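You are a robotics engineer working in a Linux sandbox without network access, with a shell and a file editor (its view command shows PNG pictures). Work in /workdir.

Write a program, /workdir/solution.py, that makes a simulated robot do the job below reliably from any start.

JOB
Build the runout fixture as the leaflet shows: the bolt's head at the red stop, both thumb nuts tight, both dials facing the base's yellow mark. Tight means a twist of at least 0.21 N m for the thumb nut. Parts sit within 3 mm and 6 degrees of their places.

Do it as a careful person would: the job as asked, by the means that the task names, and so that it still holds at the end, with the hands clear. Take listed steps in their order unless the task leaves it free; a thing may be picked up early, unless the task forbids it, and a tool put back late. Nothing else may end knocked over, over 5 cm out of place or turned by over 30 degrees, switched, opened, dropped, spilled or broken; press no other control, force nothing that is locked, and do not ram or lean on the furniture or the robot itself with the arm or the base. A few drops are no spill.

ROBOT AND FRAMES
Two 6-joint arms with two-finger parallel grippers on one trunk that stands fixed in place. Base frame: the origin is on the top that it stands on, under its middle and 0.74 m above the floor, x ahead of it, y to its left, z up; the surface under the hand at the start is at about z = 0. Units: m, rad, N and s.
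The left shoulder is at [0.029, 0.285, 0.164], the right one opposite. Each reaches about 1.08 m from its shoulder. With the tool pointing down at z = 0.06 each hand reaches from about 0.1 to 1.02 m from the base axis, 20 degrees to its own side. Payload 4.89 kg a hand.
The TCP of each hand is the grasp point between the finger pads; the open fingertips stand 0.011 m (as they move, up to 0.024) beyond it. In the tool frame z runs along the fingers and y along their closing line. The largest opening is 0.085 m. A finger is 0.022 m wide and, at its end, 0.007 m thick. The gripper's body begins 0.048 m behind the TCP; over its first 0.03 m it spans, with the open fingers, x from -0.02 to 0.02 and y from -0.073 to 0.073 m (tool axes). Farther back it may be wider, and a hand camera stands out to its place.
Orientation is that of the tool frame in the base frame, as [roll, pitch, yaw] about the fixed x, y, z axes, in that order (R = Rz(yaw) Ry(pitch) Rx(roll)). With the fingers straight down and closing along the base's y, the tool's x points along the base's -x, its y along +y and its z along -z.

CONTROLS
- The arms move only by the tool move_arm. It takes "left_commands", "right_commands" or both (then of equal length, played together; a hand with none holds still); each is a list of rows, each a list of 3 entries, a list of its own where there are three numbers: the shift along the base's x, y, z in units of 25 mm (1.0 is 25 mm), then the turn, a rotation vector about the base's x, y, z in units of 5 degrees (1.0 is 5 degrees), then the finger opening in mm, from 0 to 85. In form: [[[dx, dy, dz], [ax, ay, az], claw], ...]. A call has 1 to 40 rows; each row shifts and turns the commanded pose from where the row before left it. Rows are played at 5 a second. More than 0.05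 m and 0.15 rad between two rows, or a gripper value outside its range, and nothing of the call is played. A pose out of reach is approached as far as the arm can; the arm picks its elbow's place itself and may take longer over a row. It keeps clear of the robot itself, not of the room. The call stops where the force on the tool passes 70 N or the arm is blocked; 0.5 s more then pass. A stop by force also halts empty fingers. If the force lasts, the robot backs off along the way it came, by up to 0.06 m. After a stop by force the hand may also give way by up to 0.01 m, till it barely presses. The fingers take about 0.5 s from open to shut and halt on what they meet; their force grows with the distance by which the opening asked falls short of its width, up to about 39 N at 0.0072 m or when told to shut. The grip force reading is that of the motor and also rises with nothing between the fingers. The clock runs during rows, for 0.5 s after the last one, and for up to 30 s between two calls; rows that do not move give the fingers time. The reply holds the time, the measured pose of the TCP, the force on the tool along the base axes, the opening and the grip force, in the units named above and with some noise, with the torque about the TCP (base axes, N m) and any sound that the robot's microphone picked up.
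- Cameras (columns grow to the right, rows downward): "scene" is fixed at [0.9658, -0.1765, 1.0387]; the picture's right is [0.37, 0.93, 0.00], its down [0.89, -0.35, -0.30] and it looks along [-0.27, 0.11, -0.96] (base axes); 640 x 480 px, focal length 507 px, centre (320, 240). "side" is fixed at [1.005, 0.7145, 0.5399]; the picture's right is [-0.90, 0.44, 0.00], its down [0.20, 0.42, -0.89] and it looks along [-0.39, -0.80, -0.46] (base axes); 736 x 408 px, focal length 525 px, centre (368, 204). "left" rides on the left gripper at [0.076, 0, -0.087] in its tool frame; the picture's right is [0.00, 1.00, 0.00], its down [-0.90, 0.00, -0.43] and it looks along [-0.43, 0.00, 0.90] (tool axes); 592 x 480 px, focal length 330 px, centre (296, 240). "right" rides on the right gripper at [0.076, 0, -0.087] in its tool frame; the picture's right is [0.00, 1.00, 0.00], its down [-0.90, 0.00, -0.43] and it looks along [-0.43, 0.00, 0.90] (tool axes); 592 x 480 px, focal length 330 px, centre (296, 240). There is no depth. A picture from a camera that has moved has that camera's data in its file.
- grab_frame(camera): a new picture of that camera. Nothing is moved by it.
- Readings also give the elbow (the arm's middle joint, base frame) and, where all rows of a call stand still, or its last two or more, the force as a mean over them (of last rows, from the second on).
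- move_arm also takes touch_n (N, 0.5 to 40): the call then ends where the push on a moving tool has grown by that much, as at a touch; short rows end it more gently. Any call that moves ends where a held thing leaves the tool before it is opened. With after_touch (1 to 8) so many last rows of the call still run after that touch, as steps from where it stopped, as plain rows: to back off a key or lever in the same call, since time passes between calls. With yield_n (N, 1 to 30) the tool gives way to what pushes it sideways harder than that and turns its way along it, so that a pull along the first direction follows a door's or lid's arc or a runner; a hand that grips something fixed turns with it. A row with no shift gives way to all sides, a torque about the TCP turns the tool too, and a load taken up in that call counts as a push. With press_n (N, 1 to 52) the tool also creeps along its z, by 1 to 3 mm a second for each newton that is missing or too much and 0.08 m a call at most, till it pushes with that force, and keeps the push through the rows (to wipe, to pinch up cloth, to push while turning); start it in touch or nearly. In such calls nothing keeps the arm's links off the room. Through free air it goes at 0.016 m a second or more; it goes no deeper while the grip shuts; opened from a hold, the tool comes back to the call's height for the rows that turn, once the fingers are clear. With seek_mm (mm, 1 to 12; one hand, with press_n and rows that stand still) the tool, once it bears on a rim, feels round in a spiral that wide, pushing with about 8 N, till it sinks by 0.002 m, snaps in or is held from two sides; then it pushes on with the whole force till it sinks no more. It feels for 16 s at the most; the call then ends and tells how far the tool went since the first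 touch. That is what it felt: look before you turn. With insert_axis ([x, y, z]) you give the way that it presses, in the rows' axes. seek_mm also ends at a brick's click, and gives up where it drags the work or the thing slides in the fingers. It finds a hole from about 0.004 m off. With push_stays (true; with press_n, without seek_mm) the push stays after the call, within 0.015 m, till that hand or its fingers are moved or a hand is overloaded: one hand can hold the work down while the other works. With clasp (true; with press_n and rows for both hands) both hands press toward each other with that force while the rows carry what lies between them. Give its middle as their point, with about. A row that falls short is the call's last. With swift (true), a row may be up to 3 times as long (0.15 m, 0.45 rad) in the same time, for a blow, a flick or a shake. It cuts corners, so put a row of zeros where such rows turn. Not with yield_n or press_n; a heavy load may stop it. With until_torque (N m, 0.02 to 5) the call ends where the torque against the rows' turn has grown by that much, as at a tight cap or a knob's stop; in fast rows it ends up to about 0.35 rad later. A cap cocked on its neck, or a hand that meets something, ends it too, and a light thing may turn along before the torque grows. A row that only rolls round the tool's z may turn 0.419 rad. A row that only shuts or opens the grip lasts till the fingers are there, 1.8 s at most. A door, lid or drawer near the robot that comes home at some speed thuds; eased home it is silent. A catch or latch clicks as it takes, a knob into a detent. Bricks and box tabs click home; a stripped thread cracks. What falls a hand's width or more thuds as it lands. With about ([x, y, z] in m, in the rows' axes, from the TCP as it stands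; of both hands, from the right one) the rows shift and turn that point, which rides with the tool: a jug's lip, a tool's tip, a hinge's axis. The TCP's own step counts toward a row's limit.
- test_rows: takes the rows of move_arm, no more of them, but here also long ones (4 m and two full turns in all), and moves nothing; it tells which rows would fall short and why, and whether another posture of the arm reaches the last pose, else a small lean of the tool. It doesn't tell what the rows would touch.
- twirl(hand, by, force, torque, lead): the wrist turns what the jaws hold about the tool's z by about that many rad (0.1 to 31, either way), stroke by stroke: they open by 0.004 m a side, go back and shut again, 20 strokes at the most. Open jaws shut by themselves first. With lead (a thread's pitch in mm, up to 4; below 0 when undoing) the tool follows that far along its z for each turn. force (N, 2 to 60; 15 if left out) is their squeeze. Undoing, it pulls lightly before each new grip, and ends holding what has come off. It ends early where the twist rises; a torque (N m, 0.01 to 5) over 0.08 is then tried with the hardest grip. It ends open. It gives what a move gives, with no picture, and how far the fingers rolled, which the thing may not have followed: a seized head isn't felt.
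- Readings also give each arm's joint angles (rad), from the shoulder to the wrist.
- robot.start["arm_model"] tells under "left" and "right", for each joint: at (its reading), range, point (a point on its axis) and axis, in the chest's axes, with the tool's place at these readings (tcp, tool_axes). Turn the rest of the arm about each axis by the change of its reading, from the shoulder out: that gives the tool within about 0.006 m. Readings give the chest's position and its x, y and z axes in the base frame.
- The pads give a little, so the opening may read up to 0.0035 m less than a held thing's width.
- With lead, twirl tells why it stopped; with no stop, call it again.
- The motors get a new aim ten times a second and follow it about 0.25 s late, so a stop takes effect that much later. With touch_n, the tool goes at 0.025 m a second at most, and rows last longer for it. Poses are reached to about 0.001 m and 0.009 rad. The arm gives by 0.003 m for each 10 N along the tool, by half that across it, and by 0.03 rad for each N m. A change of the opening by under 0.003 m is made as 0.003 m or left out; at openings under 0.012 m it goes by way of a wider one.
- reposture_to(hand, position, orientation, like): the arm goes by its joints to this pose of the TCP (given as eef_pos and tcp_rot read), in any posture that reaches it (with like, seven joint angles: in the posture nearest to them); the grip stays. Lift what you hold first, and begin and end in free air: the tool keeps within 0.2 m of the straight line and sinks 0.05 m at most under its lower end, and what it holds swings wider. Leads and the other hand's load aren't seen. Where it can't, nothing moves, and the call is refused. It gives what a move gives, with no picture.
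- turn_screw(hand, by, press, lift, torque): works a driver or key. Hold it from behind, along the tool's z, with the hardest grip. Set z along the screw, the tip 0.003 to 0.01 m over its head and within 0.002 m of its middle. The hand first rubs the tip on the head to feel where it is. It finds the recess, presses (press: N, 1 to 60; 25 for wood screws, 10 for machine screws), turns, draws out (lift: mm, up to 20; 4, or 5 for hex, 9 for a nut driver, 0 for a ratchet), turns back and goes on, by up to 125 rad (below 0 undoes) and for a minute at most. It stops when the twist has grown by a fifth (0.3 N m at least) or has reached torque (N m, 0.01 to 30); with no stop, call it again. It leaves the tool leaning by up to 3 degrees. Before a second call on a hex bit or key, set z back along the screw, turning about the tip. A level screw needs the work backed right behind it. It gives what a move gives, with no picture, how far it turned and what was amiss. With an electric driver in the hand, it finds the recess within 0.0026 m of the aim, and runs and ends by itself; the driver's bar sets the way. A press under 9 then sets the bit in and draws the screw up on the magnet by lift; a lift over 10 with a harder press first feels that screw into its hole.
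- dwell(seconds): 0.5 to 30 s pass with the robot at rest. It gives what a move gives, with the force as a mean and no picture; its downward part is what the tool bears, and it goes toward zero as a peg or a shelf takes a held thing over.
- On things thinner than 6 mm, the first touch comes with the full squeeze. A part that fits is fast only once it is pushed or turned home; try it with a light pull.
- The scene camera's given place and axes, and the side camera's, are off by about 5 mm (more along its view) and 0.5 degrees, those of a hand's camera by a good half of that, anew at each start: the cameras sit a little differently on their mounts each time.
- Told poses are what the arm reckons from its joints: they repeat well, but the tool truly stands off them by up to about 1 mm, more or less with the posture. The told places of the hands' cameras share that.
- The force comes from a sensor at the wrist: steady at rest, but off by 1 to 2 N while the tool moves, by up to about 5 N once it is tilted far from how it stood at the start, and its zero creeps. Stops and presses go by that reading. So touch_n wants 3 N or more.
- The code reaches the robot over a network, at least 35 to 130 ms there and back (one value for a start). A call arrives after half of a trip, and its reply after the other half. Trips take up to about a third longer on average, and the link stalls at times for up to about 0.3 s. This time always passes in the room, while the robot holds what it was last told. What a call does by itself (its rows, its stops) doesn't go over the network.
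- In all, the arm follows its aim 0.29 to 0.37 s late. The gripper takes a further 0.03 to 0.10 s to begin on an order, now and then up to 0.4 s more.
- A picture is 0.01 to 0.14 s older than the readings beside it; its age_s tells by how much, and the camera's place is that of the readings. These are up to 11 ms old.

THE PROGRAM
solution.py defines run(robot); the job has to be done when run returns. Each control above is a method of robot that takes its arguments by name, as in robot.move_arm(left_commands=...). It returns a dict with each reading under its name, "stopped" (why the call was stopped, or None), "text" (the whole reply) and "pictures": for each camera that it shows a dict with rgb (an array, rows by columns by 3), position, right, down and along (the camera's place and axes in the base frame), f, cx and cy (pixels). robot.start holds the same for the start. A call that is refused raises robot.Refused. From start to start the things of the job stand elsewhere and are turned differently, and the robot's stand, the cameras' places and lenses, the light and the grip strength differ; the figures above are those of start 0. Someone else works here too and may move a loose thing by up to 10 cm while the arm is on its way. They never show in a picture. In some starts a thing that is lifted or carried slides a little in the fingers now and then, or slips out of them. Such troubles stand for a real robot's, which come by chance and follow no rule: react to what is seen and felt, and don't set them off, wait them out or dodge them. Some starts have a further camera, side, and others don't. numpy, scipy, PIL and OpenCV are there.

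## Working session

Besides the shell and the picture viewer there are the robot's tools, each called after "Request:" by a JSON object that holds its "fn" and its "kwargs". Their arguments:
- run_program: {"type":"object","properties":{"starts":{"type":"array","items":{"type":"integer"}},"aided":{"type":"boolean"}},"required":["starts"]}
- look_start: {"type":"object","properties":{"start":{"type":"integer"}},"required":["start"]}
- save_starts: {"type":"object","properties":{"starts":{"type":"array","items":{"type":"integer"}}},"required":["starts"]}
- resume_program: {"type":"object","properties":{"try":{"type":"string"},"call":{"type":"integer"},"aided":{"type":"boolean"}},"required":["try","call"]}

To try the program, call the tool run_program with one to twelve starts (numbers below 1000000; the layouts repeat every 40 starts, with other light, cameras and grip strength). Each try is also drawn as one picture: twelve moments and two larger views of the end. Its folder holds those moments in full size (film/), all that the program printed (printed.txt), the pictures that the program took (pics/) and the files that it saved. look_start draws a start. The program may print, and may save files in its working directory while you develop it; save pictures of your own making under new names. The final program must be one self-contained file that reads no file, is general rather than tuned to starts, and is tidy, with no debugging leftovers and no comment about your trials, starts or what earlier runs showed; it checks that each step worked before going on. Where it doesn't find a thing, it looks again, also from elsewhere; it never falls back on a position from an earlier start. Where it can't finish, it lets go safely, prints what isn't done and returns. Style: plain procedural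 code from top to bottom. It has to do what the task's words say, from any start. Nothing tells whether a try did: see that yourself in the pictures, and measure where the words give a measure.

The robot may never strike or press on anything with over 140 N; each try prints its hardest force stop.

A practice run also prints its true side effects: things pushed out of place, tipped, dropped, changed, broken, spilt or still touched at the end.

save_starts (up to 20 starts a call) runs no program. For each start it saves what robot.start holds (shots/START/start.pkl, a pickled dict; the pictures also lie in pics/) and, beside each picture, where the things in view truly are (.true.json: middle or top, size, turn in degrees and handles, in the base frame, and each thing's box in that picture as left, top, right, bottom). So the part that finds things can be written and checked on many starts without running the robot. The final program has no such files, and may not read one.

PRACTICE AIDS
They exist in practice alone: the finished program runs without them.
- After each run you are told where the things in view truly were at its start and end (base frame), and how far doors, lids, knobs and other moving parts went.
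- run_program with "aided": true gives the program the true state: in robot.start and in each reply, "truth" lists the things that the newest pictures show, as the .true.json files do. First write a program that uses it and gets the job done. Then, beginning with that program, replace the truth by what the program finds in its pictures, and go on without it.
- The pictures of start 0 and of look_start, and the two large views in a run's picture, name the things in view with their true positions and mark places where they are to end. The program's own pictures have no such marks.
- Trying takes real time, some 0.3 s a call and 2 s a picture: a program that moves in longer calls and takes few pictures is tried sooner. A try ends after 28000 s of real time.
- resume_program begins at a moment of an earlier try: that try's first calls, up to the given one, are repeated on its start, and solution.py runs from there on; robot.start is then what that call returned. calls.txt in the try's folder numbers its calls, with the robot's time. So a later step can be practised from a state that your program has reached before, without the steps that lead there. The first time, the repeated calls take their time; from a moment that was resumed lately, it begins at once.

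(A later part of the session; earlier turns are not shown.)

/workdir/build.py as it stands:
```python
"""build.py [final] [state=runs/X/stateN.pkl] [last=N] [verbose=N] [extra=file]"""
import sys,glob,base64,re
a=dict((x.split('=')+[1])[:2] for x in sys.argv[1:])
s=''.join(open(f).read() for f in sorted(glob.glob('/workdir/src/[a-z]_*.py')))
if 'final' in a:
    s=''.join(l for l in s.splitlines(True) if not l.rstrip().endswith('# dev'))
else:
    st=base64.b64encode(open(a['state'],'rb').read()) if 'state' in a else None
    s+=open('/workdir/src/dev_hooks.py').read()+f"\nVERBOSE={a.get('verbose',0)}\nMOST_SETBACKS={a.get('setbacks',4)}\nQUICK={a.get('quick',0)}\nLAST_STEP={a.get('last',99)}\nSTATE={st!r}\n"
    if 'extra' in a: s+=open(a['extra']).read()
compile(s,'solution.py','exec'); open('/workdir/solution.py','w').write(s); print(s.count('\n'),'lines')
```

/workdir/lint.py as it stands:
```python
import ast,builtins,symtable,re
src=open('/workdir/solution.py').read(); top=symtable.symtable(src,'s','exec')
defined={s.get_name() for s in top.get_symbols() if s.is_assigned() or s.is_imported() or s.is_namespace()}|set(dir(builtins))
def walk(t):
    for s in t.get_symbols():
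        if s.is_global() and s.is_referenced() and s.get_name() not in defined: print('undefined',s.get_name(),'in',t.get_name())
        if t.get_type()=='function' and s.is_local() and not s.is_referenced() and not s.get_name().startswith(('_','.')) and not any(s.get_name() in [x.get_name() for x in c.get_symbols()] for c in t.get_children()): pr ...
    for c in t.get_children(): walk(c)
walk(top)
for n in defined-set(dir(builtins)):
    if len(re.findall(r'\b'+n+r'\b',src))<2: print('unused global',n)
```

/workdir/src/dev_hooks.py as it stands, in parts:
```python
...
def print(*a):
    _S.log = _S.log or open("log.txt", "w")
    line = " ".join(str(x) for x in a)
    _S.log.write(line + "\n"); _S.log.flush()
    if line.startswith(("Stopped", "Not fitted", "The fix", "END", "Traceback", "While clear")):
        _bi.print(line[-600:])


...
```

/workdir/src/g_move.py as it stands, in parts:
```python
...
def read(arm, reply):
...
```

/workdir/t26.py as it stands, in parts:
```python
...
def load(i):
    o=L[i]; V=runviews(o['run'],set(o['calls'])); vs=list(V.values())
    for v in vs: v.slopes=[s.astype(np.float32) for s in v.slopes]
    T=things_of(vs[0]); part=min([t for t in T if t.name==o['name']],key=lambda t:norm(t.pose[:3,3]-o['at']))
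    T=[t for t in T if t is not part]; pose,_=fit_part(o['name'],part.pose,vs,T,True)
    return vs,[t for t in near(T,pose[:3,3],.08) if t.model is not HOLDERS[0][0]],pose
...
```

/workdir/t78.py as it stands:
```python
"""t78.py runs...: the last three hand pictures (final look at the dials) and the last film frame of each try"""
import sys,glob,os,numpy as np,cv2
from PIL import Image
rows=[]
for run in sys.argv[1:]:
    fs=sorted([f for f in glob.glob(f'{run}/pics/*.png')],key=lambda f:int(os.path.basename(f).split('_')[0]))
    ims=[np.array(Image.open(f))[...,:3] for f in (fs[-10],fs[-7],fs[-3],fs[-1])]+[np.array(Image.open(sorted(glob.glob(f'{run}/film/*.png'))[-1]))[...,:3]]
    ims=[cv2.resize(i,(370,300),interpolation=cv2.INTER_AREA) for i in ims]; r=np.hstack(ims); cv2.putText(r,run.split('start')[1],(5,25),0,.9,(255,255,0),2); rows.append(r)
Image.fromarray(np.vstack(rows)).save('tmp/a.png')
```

View /workdir/tmp/a.png

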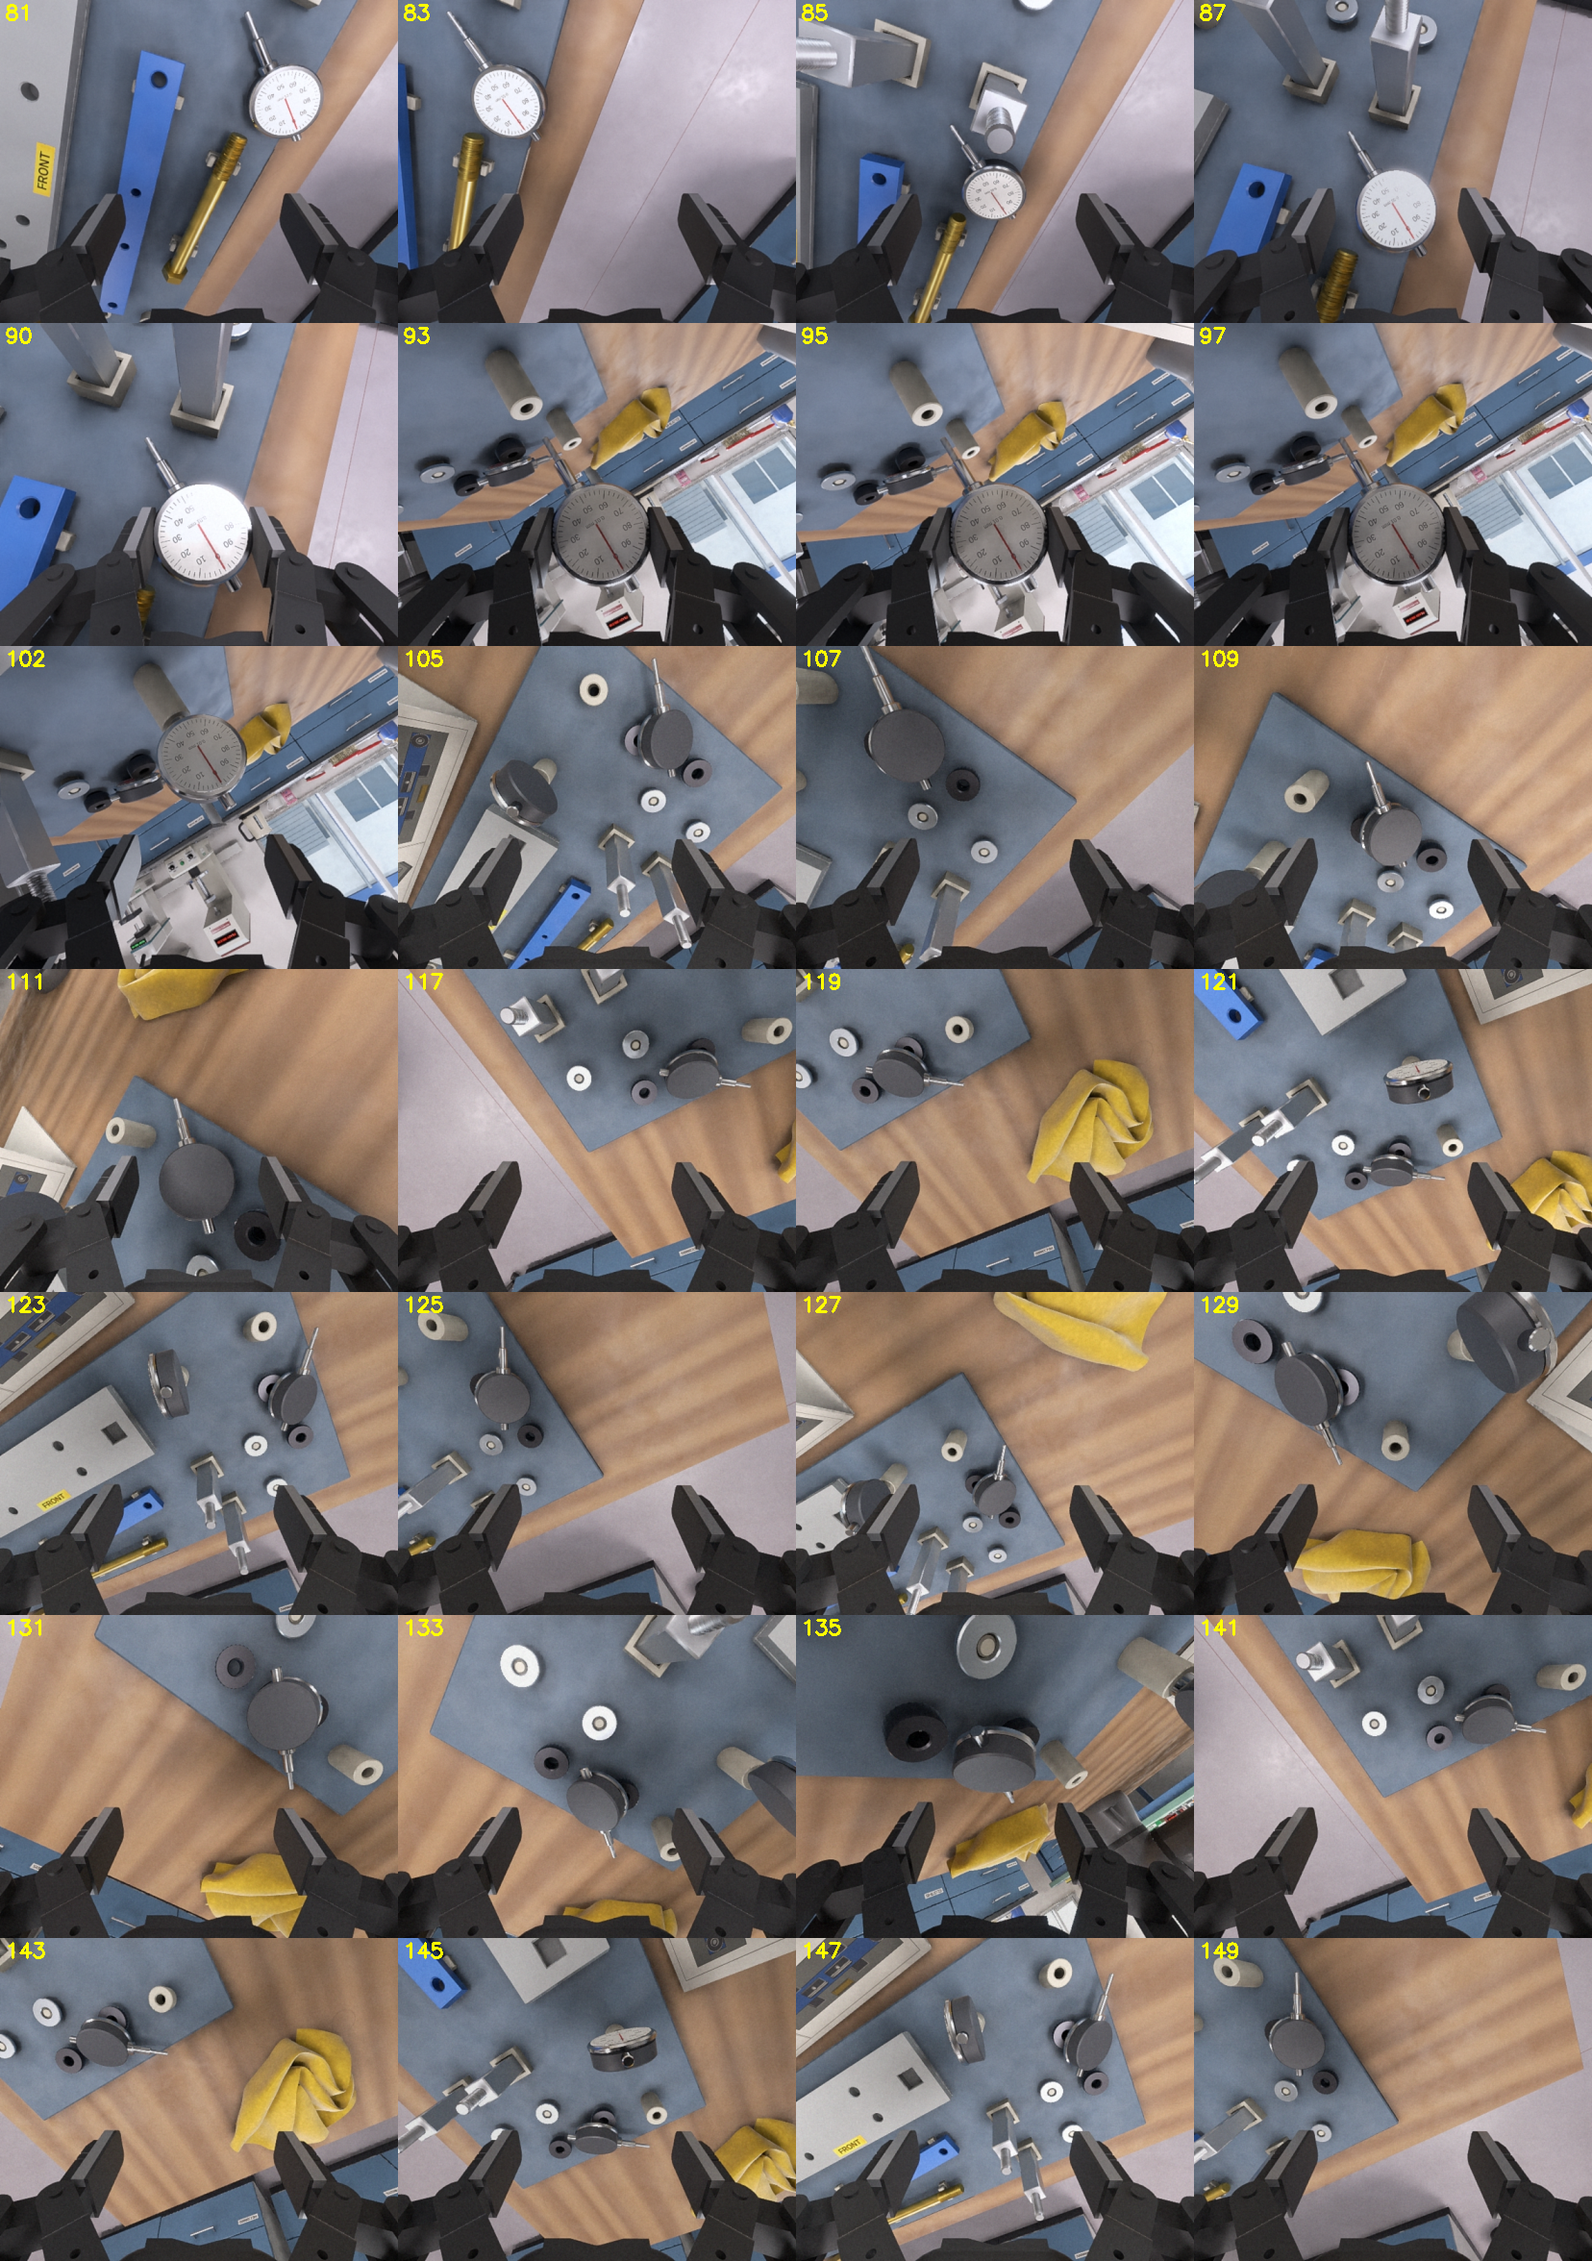

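```bash
cd /workdir; python - <<'E'
import glob,re
out=[]
for f in sorted(glob.glob('runs/0[23]*/log.txt')):
    L=open(f).read().split('\n')
    for i,l in enumerate(L):
        if l.startswith('plan dial') and ' 54 ' in l:
            seg=[]
            for m in L[i+1:i+25]:
                if m.startswith(('plan','CHECK')): break
                seg.append(m)
            w=[float(x) for m in seg for x in re.findall(r' w([\d.]+)',m)]
            w=[x for x in w if 40<x<56]
            tr=[m[14:60] for m in seg if m.startswith('Trying')]
            out.append((w[0] if w else 0,f.split('/')[1],tr))
import collections
print(collections.Counter((round(w*2)/2,bool(t)) for w,_,t in out))
for o in sorted(out):
    if o[2] or o[0]<51.3: print(o)
E
```

```text
Counter({(54.0, False): 66, (52.0, False): 48, (53.5, False): 44, (0.0, True): 12, (52.5, False): 6, (53.0, False): 4, (48.5, True): 1, (50.5, False): 1, (50.0, False): 1, (0.0, False): 1})
(0, '023_start21', ['the dial has been moved.'])
(0, '023_start21', ['the dial slipped out of the fingers.'])
(0, '023_start21', ['the dial slipped out of the fingers.'])
(0, '025_start22', ['the dial was missed: the fingers shut to 50 mm'])
(0, '025_start22', ['the dial was missed: the fingers shut to 50 mm'])
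(0, '025_start9', ['the dial slipped out of the fingers.'])
(0, '026_start28', ['the dial slipped out of the fingers.'])
(0, '026_start28', ['the left arm did not get there (it fell short)'])
(0, '026_start29', ['the dial slipped out of the fingers.'])
(0, '028_start37', ['the dial slipped out of the fingers.'])
(0, '028_start67', ['the dial slipped out of the fingers.'])
(0, '029_start37', ['the dial has been moved.'])
(0, '032_start126', [])
(48.4, '023_start21', ['the dial has turned in the fingers.', 'the dial is not where it was.'])
(49.9, '028_start38', [])
(50.5, '026_start30', [])
```

```bash
cd /workdir; python build.py final; python lint.py | grep -i undefined; awk 'length>126' solution.py | wc -l; grep -n "# dev\|note(\|pickle\|open(" solution.py; diff final_v3.py solution.py; cp solution.py final_v4.py
```

```text
1961 lines
0
534,535c534,535
<     """state: fixed (not a part), loose, held, or set (in its final place)."""
<     return Record(name=name, model=model, pose=pose, state=state, tight=False)
---
>     """state: fixed (not a part), loose, held, or set (in its final place). detours: where it has been laid aside."""
>     return Record(name=name, model=model, pose=pose, state=state, tight=False, detours=[])
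1195c1195,1196
<     """The ways to grip a part: for each turn of the tool in the part's frame, the tool's places, the firmest first."""
---
>     """The ways to grip a part: for each turn of the tool in the part's frame, the tool's places, the firmest first.
>     A nut is gripped on its axis, except slantwise from the collar's side, where only the pads' corners get down to it."""
1197d1197
<     offsets = lattice([0] if name == "nut" else np.arange(-12, 13, 3), [0], np.r_[-2:6, 6:20:2]) * MM
1200a1201,1202
>             on_axis = name == "nut" and not 35 < abs(lean - 180) < 65
>             offsets = lattice([0] if on_axis else np.arange(-12, 13, 3), [0], np.r_[-2:6, 6:20:2]) * MM
1301c1303
<     """A few points on the mat with much room about them."""
---
>     """A few points on the mat with much room about them, away from where the part is and has lately been laid."""
1307c1309
<         if len(chosen) < 4 and all(norm(spot - other) > 0.06 for other in chosen + [part.pose[:3, 3]]):
---
>         if len(chosen) < 4 and all(norm(spot - other) > 0.06 for other in chosen + [part.pose[:3, 3]] + part.detours[-4:]):
1322c1324
<     With no goals, the part is only to be taken out of the way."""
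---
>     With no goals, the part is only to be taken out of the way. Each detour made raises the worth of getting it upright."""
1325,1326c1327,1328
<     later = np.array([EASY + 5 * (1 - place[2, 2]) * (part.name != "dial") for place in places])
<     settled = (later > EASY + 1) | (len(goals) == 0)
---
>     later = np.array([EASY + 5 * (1 + len(part.detours)) * (1 - place[2, 2]) * (part.name != "dial") for place in places])
>     settled = np.full(len(places), len(goals) == 0)
1335,1336c1337,1340
<         onward = plan_carry(room, arms, part.name, aside.goal, goals, 0, most_tilt)
<         later[aside.choice] += max(0, (onward.cost if onward else 12) - 1 - most_tilt / 40)
---
>         uprighter = [place for place in places if place[2, 2] > aside.goal[2, 2] + 0.5]
>         ends, leaning, usual = (uprighter, 60, 4.5) if uprighter else (goals, most_tilt, 1 + most_tilt / 40)
>         onward = plan_carry(room, arms, part.name, aside.goal, ends, 0, leaning)
>         later[aside.choice] += max(0, (onward.cost if onward else 12) - usual)
1695c1699,1701
<     if plan.final and part.name == "washer":
---
>     if not plan.final:
>         part.detours.append(plan.goal[:3, 3])
>     elif part.name == "washer":
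```

Request:
{"fn": "run_program", "kwargs": {"starts": [146,147,148,149,150,151,152,153]}}

```text
start 146: the program ran to its end; ended at 1334 s after 609 calls; force stops 0; side effects: none; picture: runs/043_start146/film.png
truly, at the start (base frame, m): dowel pin middle [0.477, -0.264, 0.027], turned -126.0 degrees; dowel pin middle [0.716, -0.272, 0.017], turned -62.0 degrees; dowel pin middle [0.53, -0.145, 0.027], turned 90.0 degrees; dowel pin middle [0.47, -0.145, 0.027], turned 90.0 degrees; riser block middle [0.636, -0.091, 0.016], turned 156.0 degrees; vee block middle [0.71, -0.034, 0.02], turned 30.0 degrees; riser block middle [0.492, -0.184, 0.016], turned 89.0 degrees; vee block middle [0.625, -0.301, 0.024], turned -117.0 degrees; end stop middle [0.44, -0.212, 0.042], turned 90.0 degrees; long test bolt middle [0.65, 0.05, 0.026], turned 180.0 degrees; gauge bridge middle [0.58, 0.05, 0.024], turned 90.0 degrees; square column middle [0.645, 0.247, 0.065], turned 90.0 degrees; thick washer middle [0.645, 0.315, 0.02], turned 90.0 degrees; square column middle [0.575, 0.247, 0.065], turned 90.0 degrees; thick washer middle [0.575, 0.315, 0.02], turned 90.0 degrees; dial gauge middle [0.408, 0.3, 0.02], turned -13.0 degrees
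truly, at the end (base frame, m): dowel pin middle [0.455, 0.112, 0.035], turned -128.0 degrees; dowel pin middle [0.495, 0.112, 0.035], turned -67.0 degrees; dowel pin middle [0.495, -0.012, 0.035], turned 90.0 degrees; dowel pin middle [0.455, -0.012, 0.035], turned 91.0 degrees; riser block middle [0.475, 0.112, 0.036], turned 89.0 degrees; vee block middle [0.475, -0.012, 0.056], turned 90.0 degrees; riser block middle [0.475, -0.012, 0.036], turned 90.0 degrees; vee block middle [0.475, 0.112, 0.056], turned -90.0 degrees; end stop middle [0.475, -0.05, 0.05], turned 160.0 degrees; long test bolt middle [0.475, 0.042, 0.067], turned 180.0 degrees; gauge bridge middle [0.475, 0.05, 0.106], turned 90.0 degrees; square column middle [0.475, 0.18, 0.073], turned 89.0 degrees; thick washer middle [0.475, 0.18, 0.114], turned 90.0 degrees; square column middle [0.475, -0.08, 0.073], turned -2.0 degrees; thick washer middle [0.475, -0.08, 0.114], turned 90.0 degrees; dial gauge middle [0.475, 0.083, 0.127], turned 90.0 degrees
Trying again: the dial has been moved.
The fixture is built.

start 147: the program ran to its end; ended at 1261 s after 602 calls; force stops 0; side effects: none; picture: runs/043_start147/film.png
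truly, at the start (base frame, m): dowel pin middle [0.563, -0.275, 0.027], turned -116.0 degrees; dowel pin middle [0.696, -0.011, 0.017], turned 37.0 degrees; dowel pin middle [0.509, -0.252, 0.027], turned -155.0 degrees; dowel pin middle [0.484, -0.279, 0.027], turned 174.0 degrees; riser block middle [0.7, -0.353, 0.012], turned -6.0 degrees; vee block middle [0.634, -0.437, 0.02], turned 139.0 degrees; riser block middle [0.535, -0.312, 0.016], turned 90.0 degrees; vee block middle [0.366, -0.323, 0.014], turned -148.0 degrees; end stop middle [0.44, -0.312, 0.042], turned 90.0 degrees; long test bolt middle [0.651, -0.05, 0.026], turned -180.0 degrees; gauge bridge middle [0.58, -0.05, 0.024], turned 90.0 degrees; square column middle [0.645, 0.147, 0.065], turned 90.0 degrees; thick washer middle [0.645, 0.215, 0.02], turned 90.0 degrees; square column middle [0.575, 0.147, 0.065], turned 90.0 degrees; thick washer middle [0.575, 0.215, 0.02], turned 90.0 degrees; dial gauge middle [0.352, 0.198, 0.01], turned -32.0 degrees
truly, at the end (base frame, m): dowel pin middle [0.495, 0.012, 0.035], turned -121.0 degrees; dowel pin middle [0.455, 0.012, 0.035], turned 35.0 degrees; dowel pin middle [0.455, -0.112, 0.035], turned -155.0 degrees; dowel pin middle [0.495, -0.112, 0.035], turned 168.0 degrees; riser block middle [0.475, 0.013, 0.036], turned -90.0 degrees; vee block middle [0.475, 0.013, 0.056], turned 90.0 degrees; riser block middle [0.475, -0.111, 0.036], turned 90.0 degrees; vee block middle [0.475, -0.112, 0.056], turned -90.0 degrees; end stop middle [0.475, -0.15, 0.05], turned 91.0 degrees; long test bolt middle [0.475, -0.057, 0.067], turned 180.0 degrees; gauge bridge middle [0.475, -0.05, 0.106], turned 90.0 degrees; square column middle [0.475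, 0.08, 0.073], turned 88.0 degrees; thick washer middle [0.475, 0.08, 0.114], turned 99.0 degrees; square column middle [0.475, -0.18, 0.073], turned -2.0 degrees; thick washer middle [0.475, -0.18, 0.114], turned 98.0 degrees; dial gauge middle [0.476, -0.083, 0.127], turned 90.0 degrees
The fixture is built.

start 148: the program ran to its end; ended at 1528 s after 737 calls; force stops 1, the hardest at 70 N; side effects: none; picture: runs/043_start148/film.png
truly, at the start (base frame, m): dowel pin middle [0.704, -0.026, 0.017], turned 37.0 degrees; dowel pin middle [0.53, -0.455, 0.017], turned 169.0 degrees; dowel pin middle [0.5, -0.228, 0.027], turned -70.0 degrees; dowel pin middle [0.498, -0.273, 0.027], turned 161.0 degrees; riser block middle [0.533, -0.381, 0.016], turned -2.0 degrees; vee block middle [0.365, -0.323, 0.014], turned -133.0 degrees; riser block middle [0.535, -0.312, 0.016], turned 90.0 degrees; vee block middle [0.656, -0.446, 0.014], turned 40.0 degrees; end stop middle [0.44, -0.312, 0.042], turned 90.0 degrees; long test bolt middle [0.651, -0.05, 0.026], turned -180.0 degrees; gauge bridge middle [0.58, -0.05, 0.024], turned 90.0 degrees; square column middle [0.645, 0.147, 0.065], turned 90.0 degrees; thick washer middle [0.645, 0.215, 0.02], turned 90.0 degrees; square column middle [0.575, 0.147, 0.065], turned 90.0 degrees; thick washer middle [0.575, 0.215, 0.02], turned 90.0 degrees; dial gauge middle [0.364, 0.326, 0.01], turned -75.0 degrees
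truly, at the end (base frame, m): dowel pin middle [0.455, 0.012, 0.035], turned 32.0 degrees; dowel pin middle [0.495, 0.012, 0.035], turned 172.0 degrees; dowel pin middle [0.455, -0.112, 0.035], turned -72.0 degrees; dowel pin middle [0.496, -0.112, 0.035], turned 147.0 degrees; riser block middle [0.475, 0.012, 0.036], turned -90.0 degrees; vee block middle [0.475, -0.112, 0.056], turned 90.0 degrees; riser block middle [0.476, -0.112, 0.036], turned 90.0 degrees; vee block middle [0.475, 0.012, 0.056], turned 90.0 degrees; end stop middle [0.475, -0.15, 0.05], turned 151.0 degrees; long test bolt middle [0.475, -0.058, 0.067], turned 180.0 degrees; gauge bridge middle [0.475, -0.05, 0.106], turned 90.0 degrees; square column middle [0.475, 0.08, 0.073], turned 88.0 degrees; thick washer middle [0.475, 0.08, 0.114], turned 88.0 degrees; square column middle [0.475, -0.18, 0.073], turned -2.0 degrees; thick washer middle [0.475, -0.18, 0.114], turned 77.0 degrees; dial gauge middle [0.475, -0.017, 0.127], turned 90.0 degrees
Trying again: the left arm did not get there (it fell short).
Trying again: the nut has been moved.
The fixture is built.

start 149: the program ran to its end; ended at 1310 s after 593 calls; force stops 0; side effects: none; picture: runs/043_start149/film.png
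truly, at the start (base frame, m): dowel pin middle [0.435, -0.361, 0.027], turned -132.0 degrees; dowel pin middle [0.724, -0.023, 0.017], turned 53.0 degrees; dowel pin middle [0.511, -0.233, 0.027], turned -160.0 degrees; dowel pin middle [0.443, -0.281, 0.027], turned 12.0 degrees; riser block middle [0.344, -0.269, 0.006], turned 100.0 degrees; vee block middle [0.667, -0.424, 0.021], turned -15.0 degrees; riser block middle [0.524, -0.303, 0.016], turned -42.0 degrees; vee block middle [0.579, -0.398, 0.024], turned 24.0 degrees; end stop middle [0.44, -0.312, 0.042], turned 90.0 degrees; long test bolt middle [0.651, -0.05, 0.026], turned -180.0 degrees; gauge bridge middle [0.58, -0.05, 0.024], turned 90.0 degrees; square column middle [0.645, 0.147, 0.065], turned 90.0 degrees; thick washer middle [0.645, 0.215, 0.02], turned 90.0 degrees; square column middle [0.575, 0.147, 0.065], turned 90.0 degrees; thick washer middle [0.575, 0.215, 0.02], turned 90.0 degrees; dial gauge middle [0.692, 0.107, 0.019], turned -15.0 degrees
truly, at the end (base frame, m): dowel pin middle [0.495, 0.012, 0.035], turned -124.0 degrees; dowel pin middle [0.455, 0.012, 0.035], turned 47.0 degrees; dowel pin middle [0.455, -0.112, 0.035], turned -153.0 degrees; dowel pin middle [0.495, -0.112, 0.035], turned 17.0 degrees; riser block middle [0.475, 0.012, 0.036], turned 90.0 degrees; vee block middle [0.475, 0.012, 0.056], turned -90.0 degrees; riser block middle [0.475, -0.112, 0.036], turned -90.0 degrees; vee block middle [0.475, -0.112, 0.056], turned -90.0 degrees; end stop middle [0.475, -0.15, 0.05], turned 93.0 degrees; long test bolt middle [0.475, -0.058, 0.067], turned -180.0 degrees; gauge bridge middle [0.475, -0.05, 0.106], turned 90.0 degrees; square column middle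 [0.475, 0.08, 0.073], turned 88.0 degrees; thick washer middle [0.475, 0.08, 0.114], turned 90.0 degrees; square column middle [0.475, -0.18, 0.073], turned -2.0 degrees; thick washer middle [0.475, -0.18, 0.114], turned 89.0 degrees; dial gauge middle [0.476, -0.084, 0.127], turned 90.0 degrees
The fixture is built.

start 150: the program ran to its end; ended at 1380 s after 641 calls; force stops 0; side effects: none; picture: runs/043_start150/film.png
truly, at the start (base frame, m): dowel pin middle [0.6, -0.318, 0.027], turned -38.0 degrees; dowel pin middle [0.655, -0.256, 0.027], turned -53.0 degrees; dowel pin middle [0.554, -0.293, 0.027], turned -55.0 degrees; dowel pin middle [0.47, -0.295, 0.027], turned 90.0 degrees; riser block middle [0.458, -0.429, 0.016], turned -42.0 degrees; vee block middle [0.707, -0.455, 0.021], turned 97.0 degrees; riser block middle [0.535, -0.362, 0.016], turned 90.0 degrees; vee block middle [0.527, -0.498, 0.014], turned -7.0 degrees; end stop middle [0.44, -0.362, 0.042], turned 90.0 degrees; long test bolt middle [0.65, -0.1, 0.026], turned 180.0 degrees; gauge bridge middle [0.58, -0.1, 0.024], turned 90.0 degrees; square column middle [0.645, 0.097, 0.065], turned 90.0 degrees; thick washer middle [0.645, 0.165, 0.02], turned 90.0 degrees; square column middle [0.575, 0.097, 0.065], turned 90.0 degrees; thick washer middle [0.575, 0.165, 0.02], turned 90.0 degrees; dial gauge middle [0.663, 0.026, 0.02], turned -99.0 degrees
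truly, at the end (base frame, m): dowel pin middle [0.496, -0.038, 0.035], turned -42.0 degrees; dowel pin middle [0.456, -0.038, 0.035], turned -55.0 degrees; dowel pin middle [0.495, -0.162, 0.035], turned -57.0 degrees; dowel pin middle [0.455, -0.162, 0.035], turned 95.0 degrees; riser block middle [0.476, -0.038, 0.036], turned -90.0 degrees; vee block middle [0.476, -0.037, 0.056], turned 90.0 degrees; riser block middle [0.475, -0.162, 0.036], turned 90.0 degrees; vee block middle [0.475, -0.162, 0.056], turned -90.0 degrees; end stop middle [0.475, -0.2, 0.05], turned 22.0 degrees; long test bolt middle [0.475, -0.107, 0.067], turned 180.0 degrees; gauge bridge middle [0.475, -0.1, 0.106], turned 90.0 degrees; square column middle [0.475, 0.03, 0.073], turned 88.0 degrees; thick washer middle [0.475, 0.029, 0.114], turned 89.0 degrees; square column middle [0.475, -0.23, 0.073], turned 178.0 degrees; thick washer middle [0.475, -0.23, 0.114], turned 91.0 degrees; dial gauge middle [0.476, -0.067, 0.127], turned 90.0 degrees
Trying again: the dial slipped out of the fingers.
Trying again: the dial was missed: the fingers shut to 50 mm.
The fixture is built.

start 151: the program ran to its end; ended at 1393 s after 621 calls; force stops 0; side effects: none; picture: runs/043_start151/film.png
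truly, at the start (base frame, m): dowel pin middle [0.398, -0.29, 0.006], turned -4.0 degrees; dowel pin middle [0.603, -0.317, 0.017], turned 36.0 degrees; dowel pin middle [0.452, -0.095, 0.027], turned 119.0 degrees; dowel pin middle [0.414, -0.119, 0.027], turned 7.0 degrees; riser block middle [0.488, -0.309, 0.006], turned 124.0 degrees; vee block middle [0.66, -0.148, 0.02], turned 155.0 degrees; riser block middle [0.448, -0.176, 0.016], turned 54.0 degrees; vee block middle [0.566, -0.162, 0.024], turned 116.0 degrees; end stop middle [0.39, -0.162, 0.042], turned 90.0 degrees; long test bolt middle [0.6, 0.1, 0.026], turned 180.0 degrees; gauge bridge middle [0.53, 0.1, 0.024], turned 90.0 degrees; square column middle [0.595, 0.297, 0.065], turned 90.0 degrees; thick washer middle [0.595, 0.365, 0.02], turned 90.0 degrees; square column middle [0.525, 0.297, 0.065], turned 90.0 degrees; thick washer middle [0.525, 0.365, 0.02], turned 90.0 degrees; dial gauge middle [0.448, 0.442, 0.02], turned -178.0 degrees
truly, at the end (base frame, m): dowel pin middle [0.445, 0.162, 0.035], turned -59.0 degrees; dowel pin middle [0.405, 0.162, 0.035], turned 32.0 degrees; dowel pin middle [0.405, 0.038, 0.035], turned 111.0 degrees; dowel pin middle [0.445, 0.038, 0.035], turned 6.0 degrees; riser block middle [0.425, 0.162, 0.036], turned 90.0 degrees; vee block middle [0.425, 0.162, 0.056], turned 90.0 degrees; riser block middle [0.425, 0.038, 0.036], turned 90.0 degrees; vee block middle [0.425, 0.038, 0.056], turned 90.0 degrees; end stop middle [0.425, 0.0, 0.05], turned 92.0 degrees; long test bolt middle [0.425, 0.093, 0.067], turned 180.0 degrees; gauge bridge middle [0.425, 0.1, 0.106], turned 90.0 degrees; square column middle [0.425, 0.23, 0.073], turned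 88.0 degrees; thick washer middle [0.425, 0.23, 0.114], turned 87.0 degrees; square column middle [0.425, -0.03, 0.073], turned 178.0 degrees; thick washer middle [0.426, -0.03, 0.114], turned 79.0 degrees; dial gauge middle [0.425, 0.133, 0.127], turned 90.0 degrees
The fixture is built.

start 152: the program ran to its end; ended at 1309 s after 605 calls; force stops 0; side effects: none; picture: runs/043_start152/film.png
truly, at the start (base frame, m): dowel pin middle [0.557, -0.149, 0.027], turned -95.0 degrees; dowel pin middle [0.354, -0.244, 0.027], turned 21.0 degrees; dowel pin middle [0.48, -0.095, 0.027], turned 90.0 degrees; dowel pin middle [0.42, -0.095, 0.027], turned 90.0 degrees; riser block middle [0.575, -0.31, 0.006], turned -53.0 degrees; vee block middle [0.644, -0.046, 0.023], turned -75.0 degrees; riser block middle [0.459, -0.168, 0.016], turned -38.0 degrees; vee block middle [0.583, -0.21, 0.024], turned 175.0 degrees; end stop middle [0.39, -0.162, 0.042], turned 90.0 degrees; long test bolt middle [0.6, 0.1, 0.026], turned 180.0 degrees; gauge bridge middle [0.53, 0.1, 0.024], turned 90.0 degrees; square column middle [0.595, 0.297, 0.065], turned 90.0 degrees; thick washer middle [0.595, 0.365, 0.02], turned 90.0 degrees; square column middle [0.525, 0.297, 0.065], turned 90.0 degrees; thick washer middle [0.525, 0.365, 0.02], turned 90.0 degrees; dial gauge middle [0.462, 0.372, 0.02], turned 129.0 degrees
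truly, at the end (base frame, m): dowel pin middle [0.405, 0.162, 0.035], turned -100.0 degrees; dowel pin middle [0.445, 0.162, 0.035], turned 21.0 degrees; dowel pin middle [0.445, 0.038, 0.035], turned 86.0 degrees; dowel pin middle [0.405, 0.038, 0.035], turned 84.0 degrees; riser block middle [0.426, 0.162, 0.036], turned -90.0 degrees; vee block middle [0.425, 0.162, 0.056], turned -90.0 degrees; riser block middle [0.426, 0.038, 0.036], turned -90.0 degrees; vee block middle [0.425, 0.038, 0.056], turned 90.0 degrees; end stop middle [0.425, 0.0, 0.05], turned 91.0 degrees; long test bolt middle [0.425, 0.093, 0.067], turned 180.0 degrees; gauge bridge middle [0.425, 0.1, 0.106], turned 90.0 degrees; square column middle [0.425, 0.23, 0.073], turned 89.0 degrees; thick washer middle [0.425, 0.23, 0.114], turned 103.0 degrees; square column middle [0.425, -0.03, 0.073], turned 179.0 degrees; thick washer middle [0.425, -0.031, 0.114], turned 96.0 degrees; dial gauge middle [0.426, 0.067, 0.127], turned 90.0 degrees
Trying again: the nut slipped out of the fingers.
The fixture is built.

start 153: the program ran to its end; ended at 1299 s after 592 calls; force stops 0; side effects: none; picture: runs/043_start153/film.png
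truly, at the start (base frame, m): dowel pin middle [0.652, 0.159, 0.027], turned -4.0 degrees; dowel pin middle [0.719, -0.074, 0.017], turned -65.0 degrees; dowel pin middle [0.53, -0.145, 0.027], turned 90.0 degrees; dowel pin middle [0.446, -0.138, 0.027], turned -58.0 degrees; riser block middle [0.464, -0.358, 0.006], turned 91.0 degrees; vee block middle [0.668, -0.325, 0.021], turned -148.0 degrees; riser block middle [0.535, -0.212, 0.016], turned 90.0 degrees; vee block middle [0.565, -0.267, 0.024], turned -99.0 degrees; end stop middle [0.44, -0.212, 0.042], turned 90.0 degrees; long test bolt middle [0.65, 0.05, 0.026], turned -180.0 degrees; gauge bridge middle [0.58, 0.05, 0.024], turned 90.0 degrees; square column middle [0.645, 0.247, 0.065], turned 90.0 degrees; thick washer middle [0.645, 0.315, 0.02], turned 90.0 degrees; square column middle [0.575, 0.247, 0.065], turned 90.0 degrees; thick washer middle [0.575, 0.315, 0.02], turned 90.0 degrees; dial gauge middle [0.36, 0.359, 0.01], turned 154.0 degrees
truly, at the end (base frame, m): dowel pin middle [0.455, 0.112, 0.035], turned 3.0 degrees; dowel pin middle [0.495, 0.112, 0.035], turned -70.0 degrees; dowel pin middle [0.495, -0.012, 0.035], turned 85.0 degrees; dowel pin middle [0.455, -0.011, 0.035], turned -56.0 degrees; riser block middle [0.475, 0.112, 0.036], turned 89.0 degrees; vee block middle [0.475, 0.112, 0.056], turned -90.0 degrees; riser block middle [0.475, -0.012, 0.036], turned 90.0 degrees; vee block middle [0.475, -0.012, 0.056], turned -90.0 degrees; end stop middle [0.475, -0.05, 0.05], turned 23.0 degrees; long test bolt middle [0.475, 0.042, 0.067], turned 180.0 degrees; gauge bridge middle [0.475, 0.05, 0.106], turned 90.0 degrees; square column middle [0.475, 0.18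, 0.073], turned 88.0 degrees; thick washer middle [0.474, 0.18, 0.114], turned 81.0 degrees; square column middle [0.475, -0.08, 0.073], turned -2.0 degrees; thick washer middle [0.475, -0.08, 0.114], turned 93.0 degrees; dial gauge middle [0.475, 0.017, 0.127], turned 90.0 degrees
The fixture is built.
```

```bash
cd /workdir; python t78.py runs/043_start146 runs/043_start147 runs/043_start148 runs/043_start149; cp tmp/a.png tmp/end1.png; python t78.py runs/043_start150 runs/043_start151 runs/043_start152 runs/043_start153; cp tmp/a.png tmp/end2.png; cat runs/043_start148/printed.txt; python - <<'E'
import glob,os,json,numpy as np
run='043_start148'
C=[l.split() for l in open(f'/workdir/runs/{run}/calls.txt')]
calls=[c for c in C if 'grab_frame' in c]
fs=sorted([f for f in glob.glob(f'/workdir/runs/{run}/pics/*.png') if not os.path.basename(f).startswith('000_')],key=lambda f:int(os.path.basename(f).split('_')[0]))
print([c[0] for c in C if 'twirl' in c])
for c,f in zip(calls,fs):
    j=json.load(open(f[:-4]+'.json'))
    if j['position'][2]>0.42: print(c[0],c[1],os.path.basename(f),np.round(j['position'],2))
E
```

```text
Trying again: the left arm did not get there (it fell short).
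Trying again: the nut has been moved.
The fixture is built.
['614', '615', '616', '657', '658', '659']
3 7.7 004_right.png [ 0.45 -0.    0.47]
5 10.3 006_right.png [ 0.49 -0.06  0.48]
130 249.7 155_right.png [0.45 0.   0.47]
132 252.3 158_right.png [ 0.49 -0.06  0.48]
```

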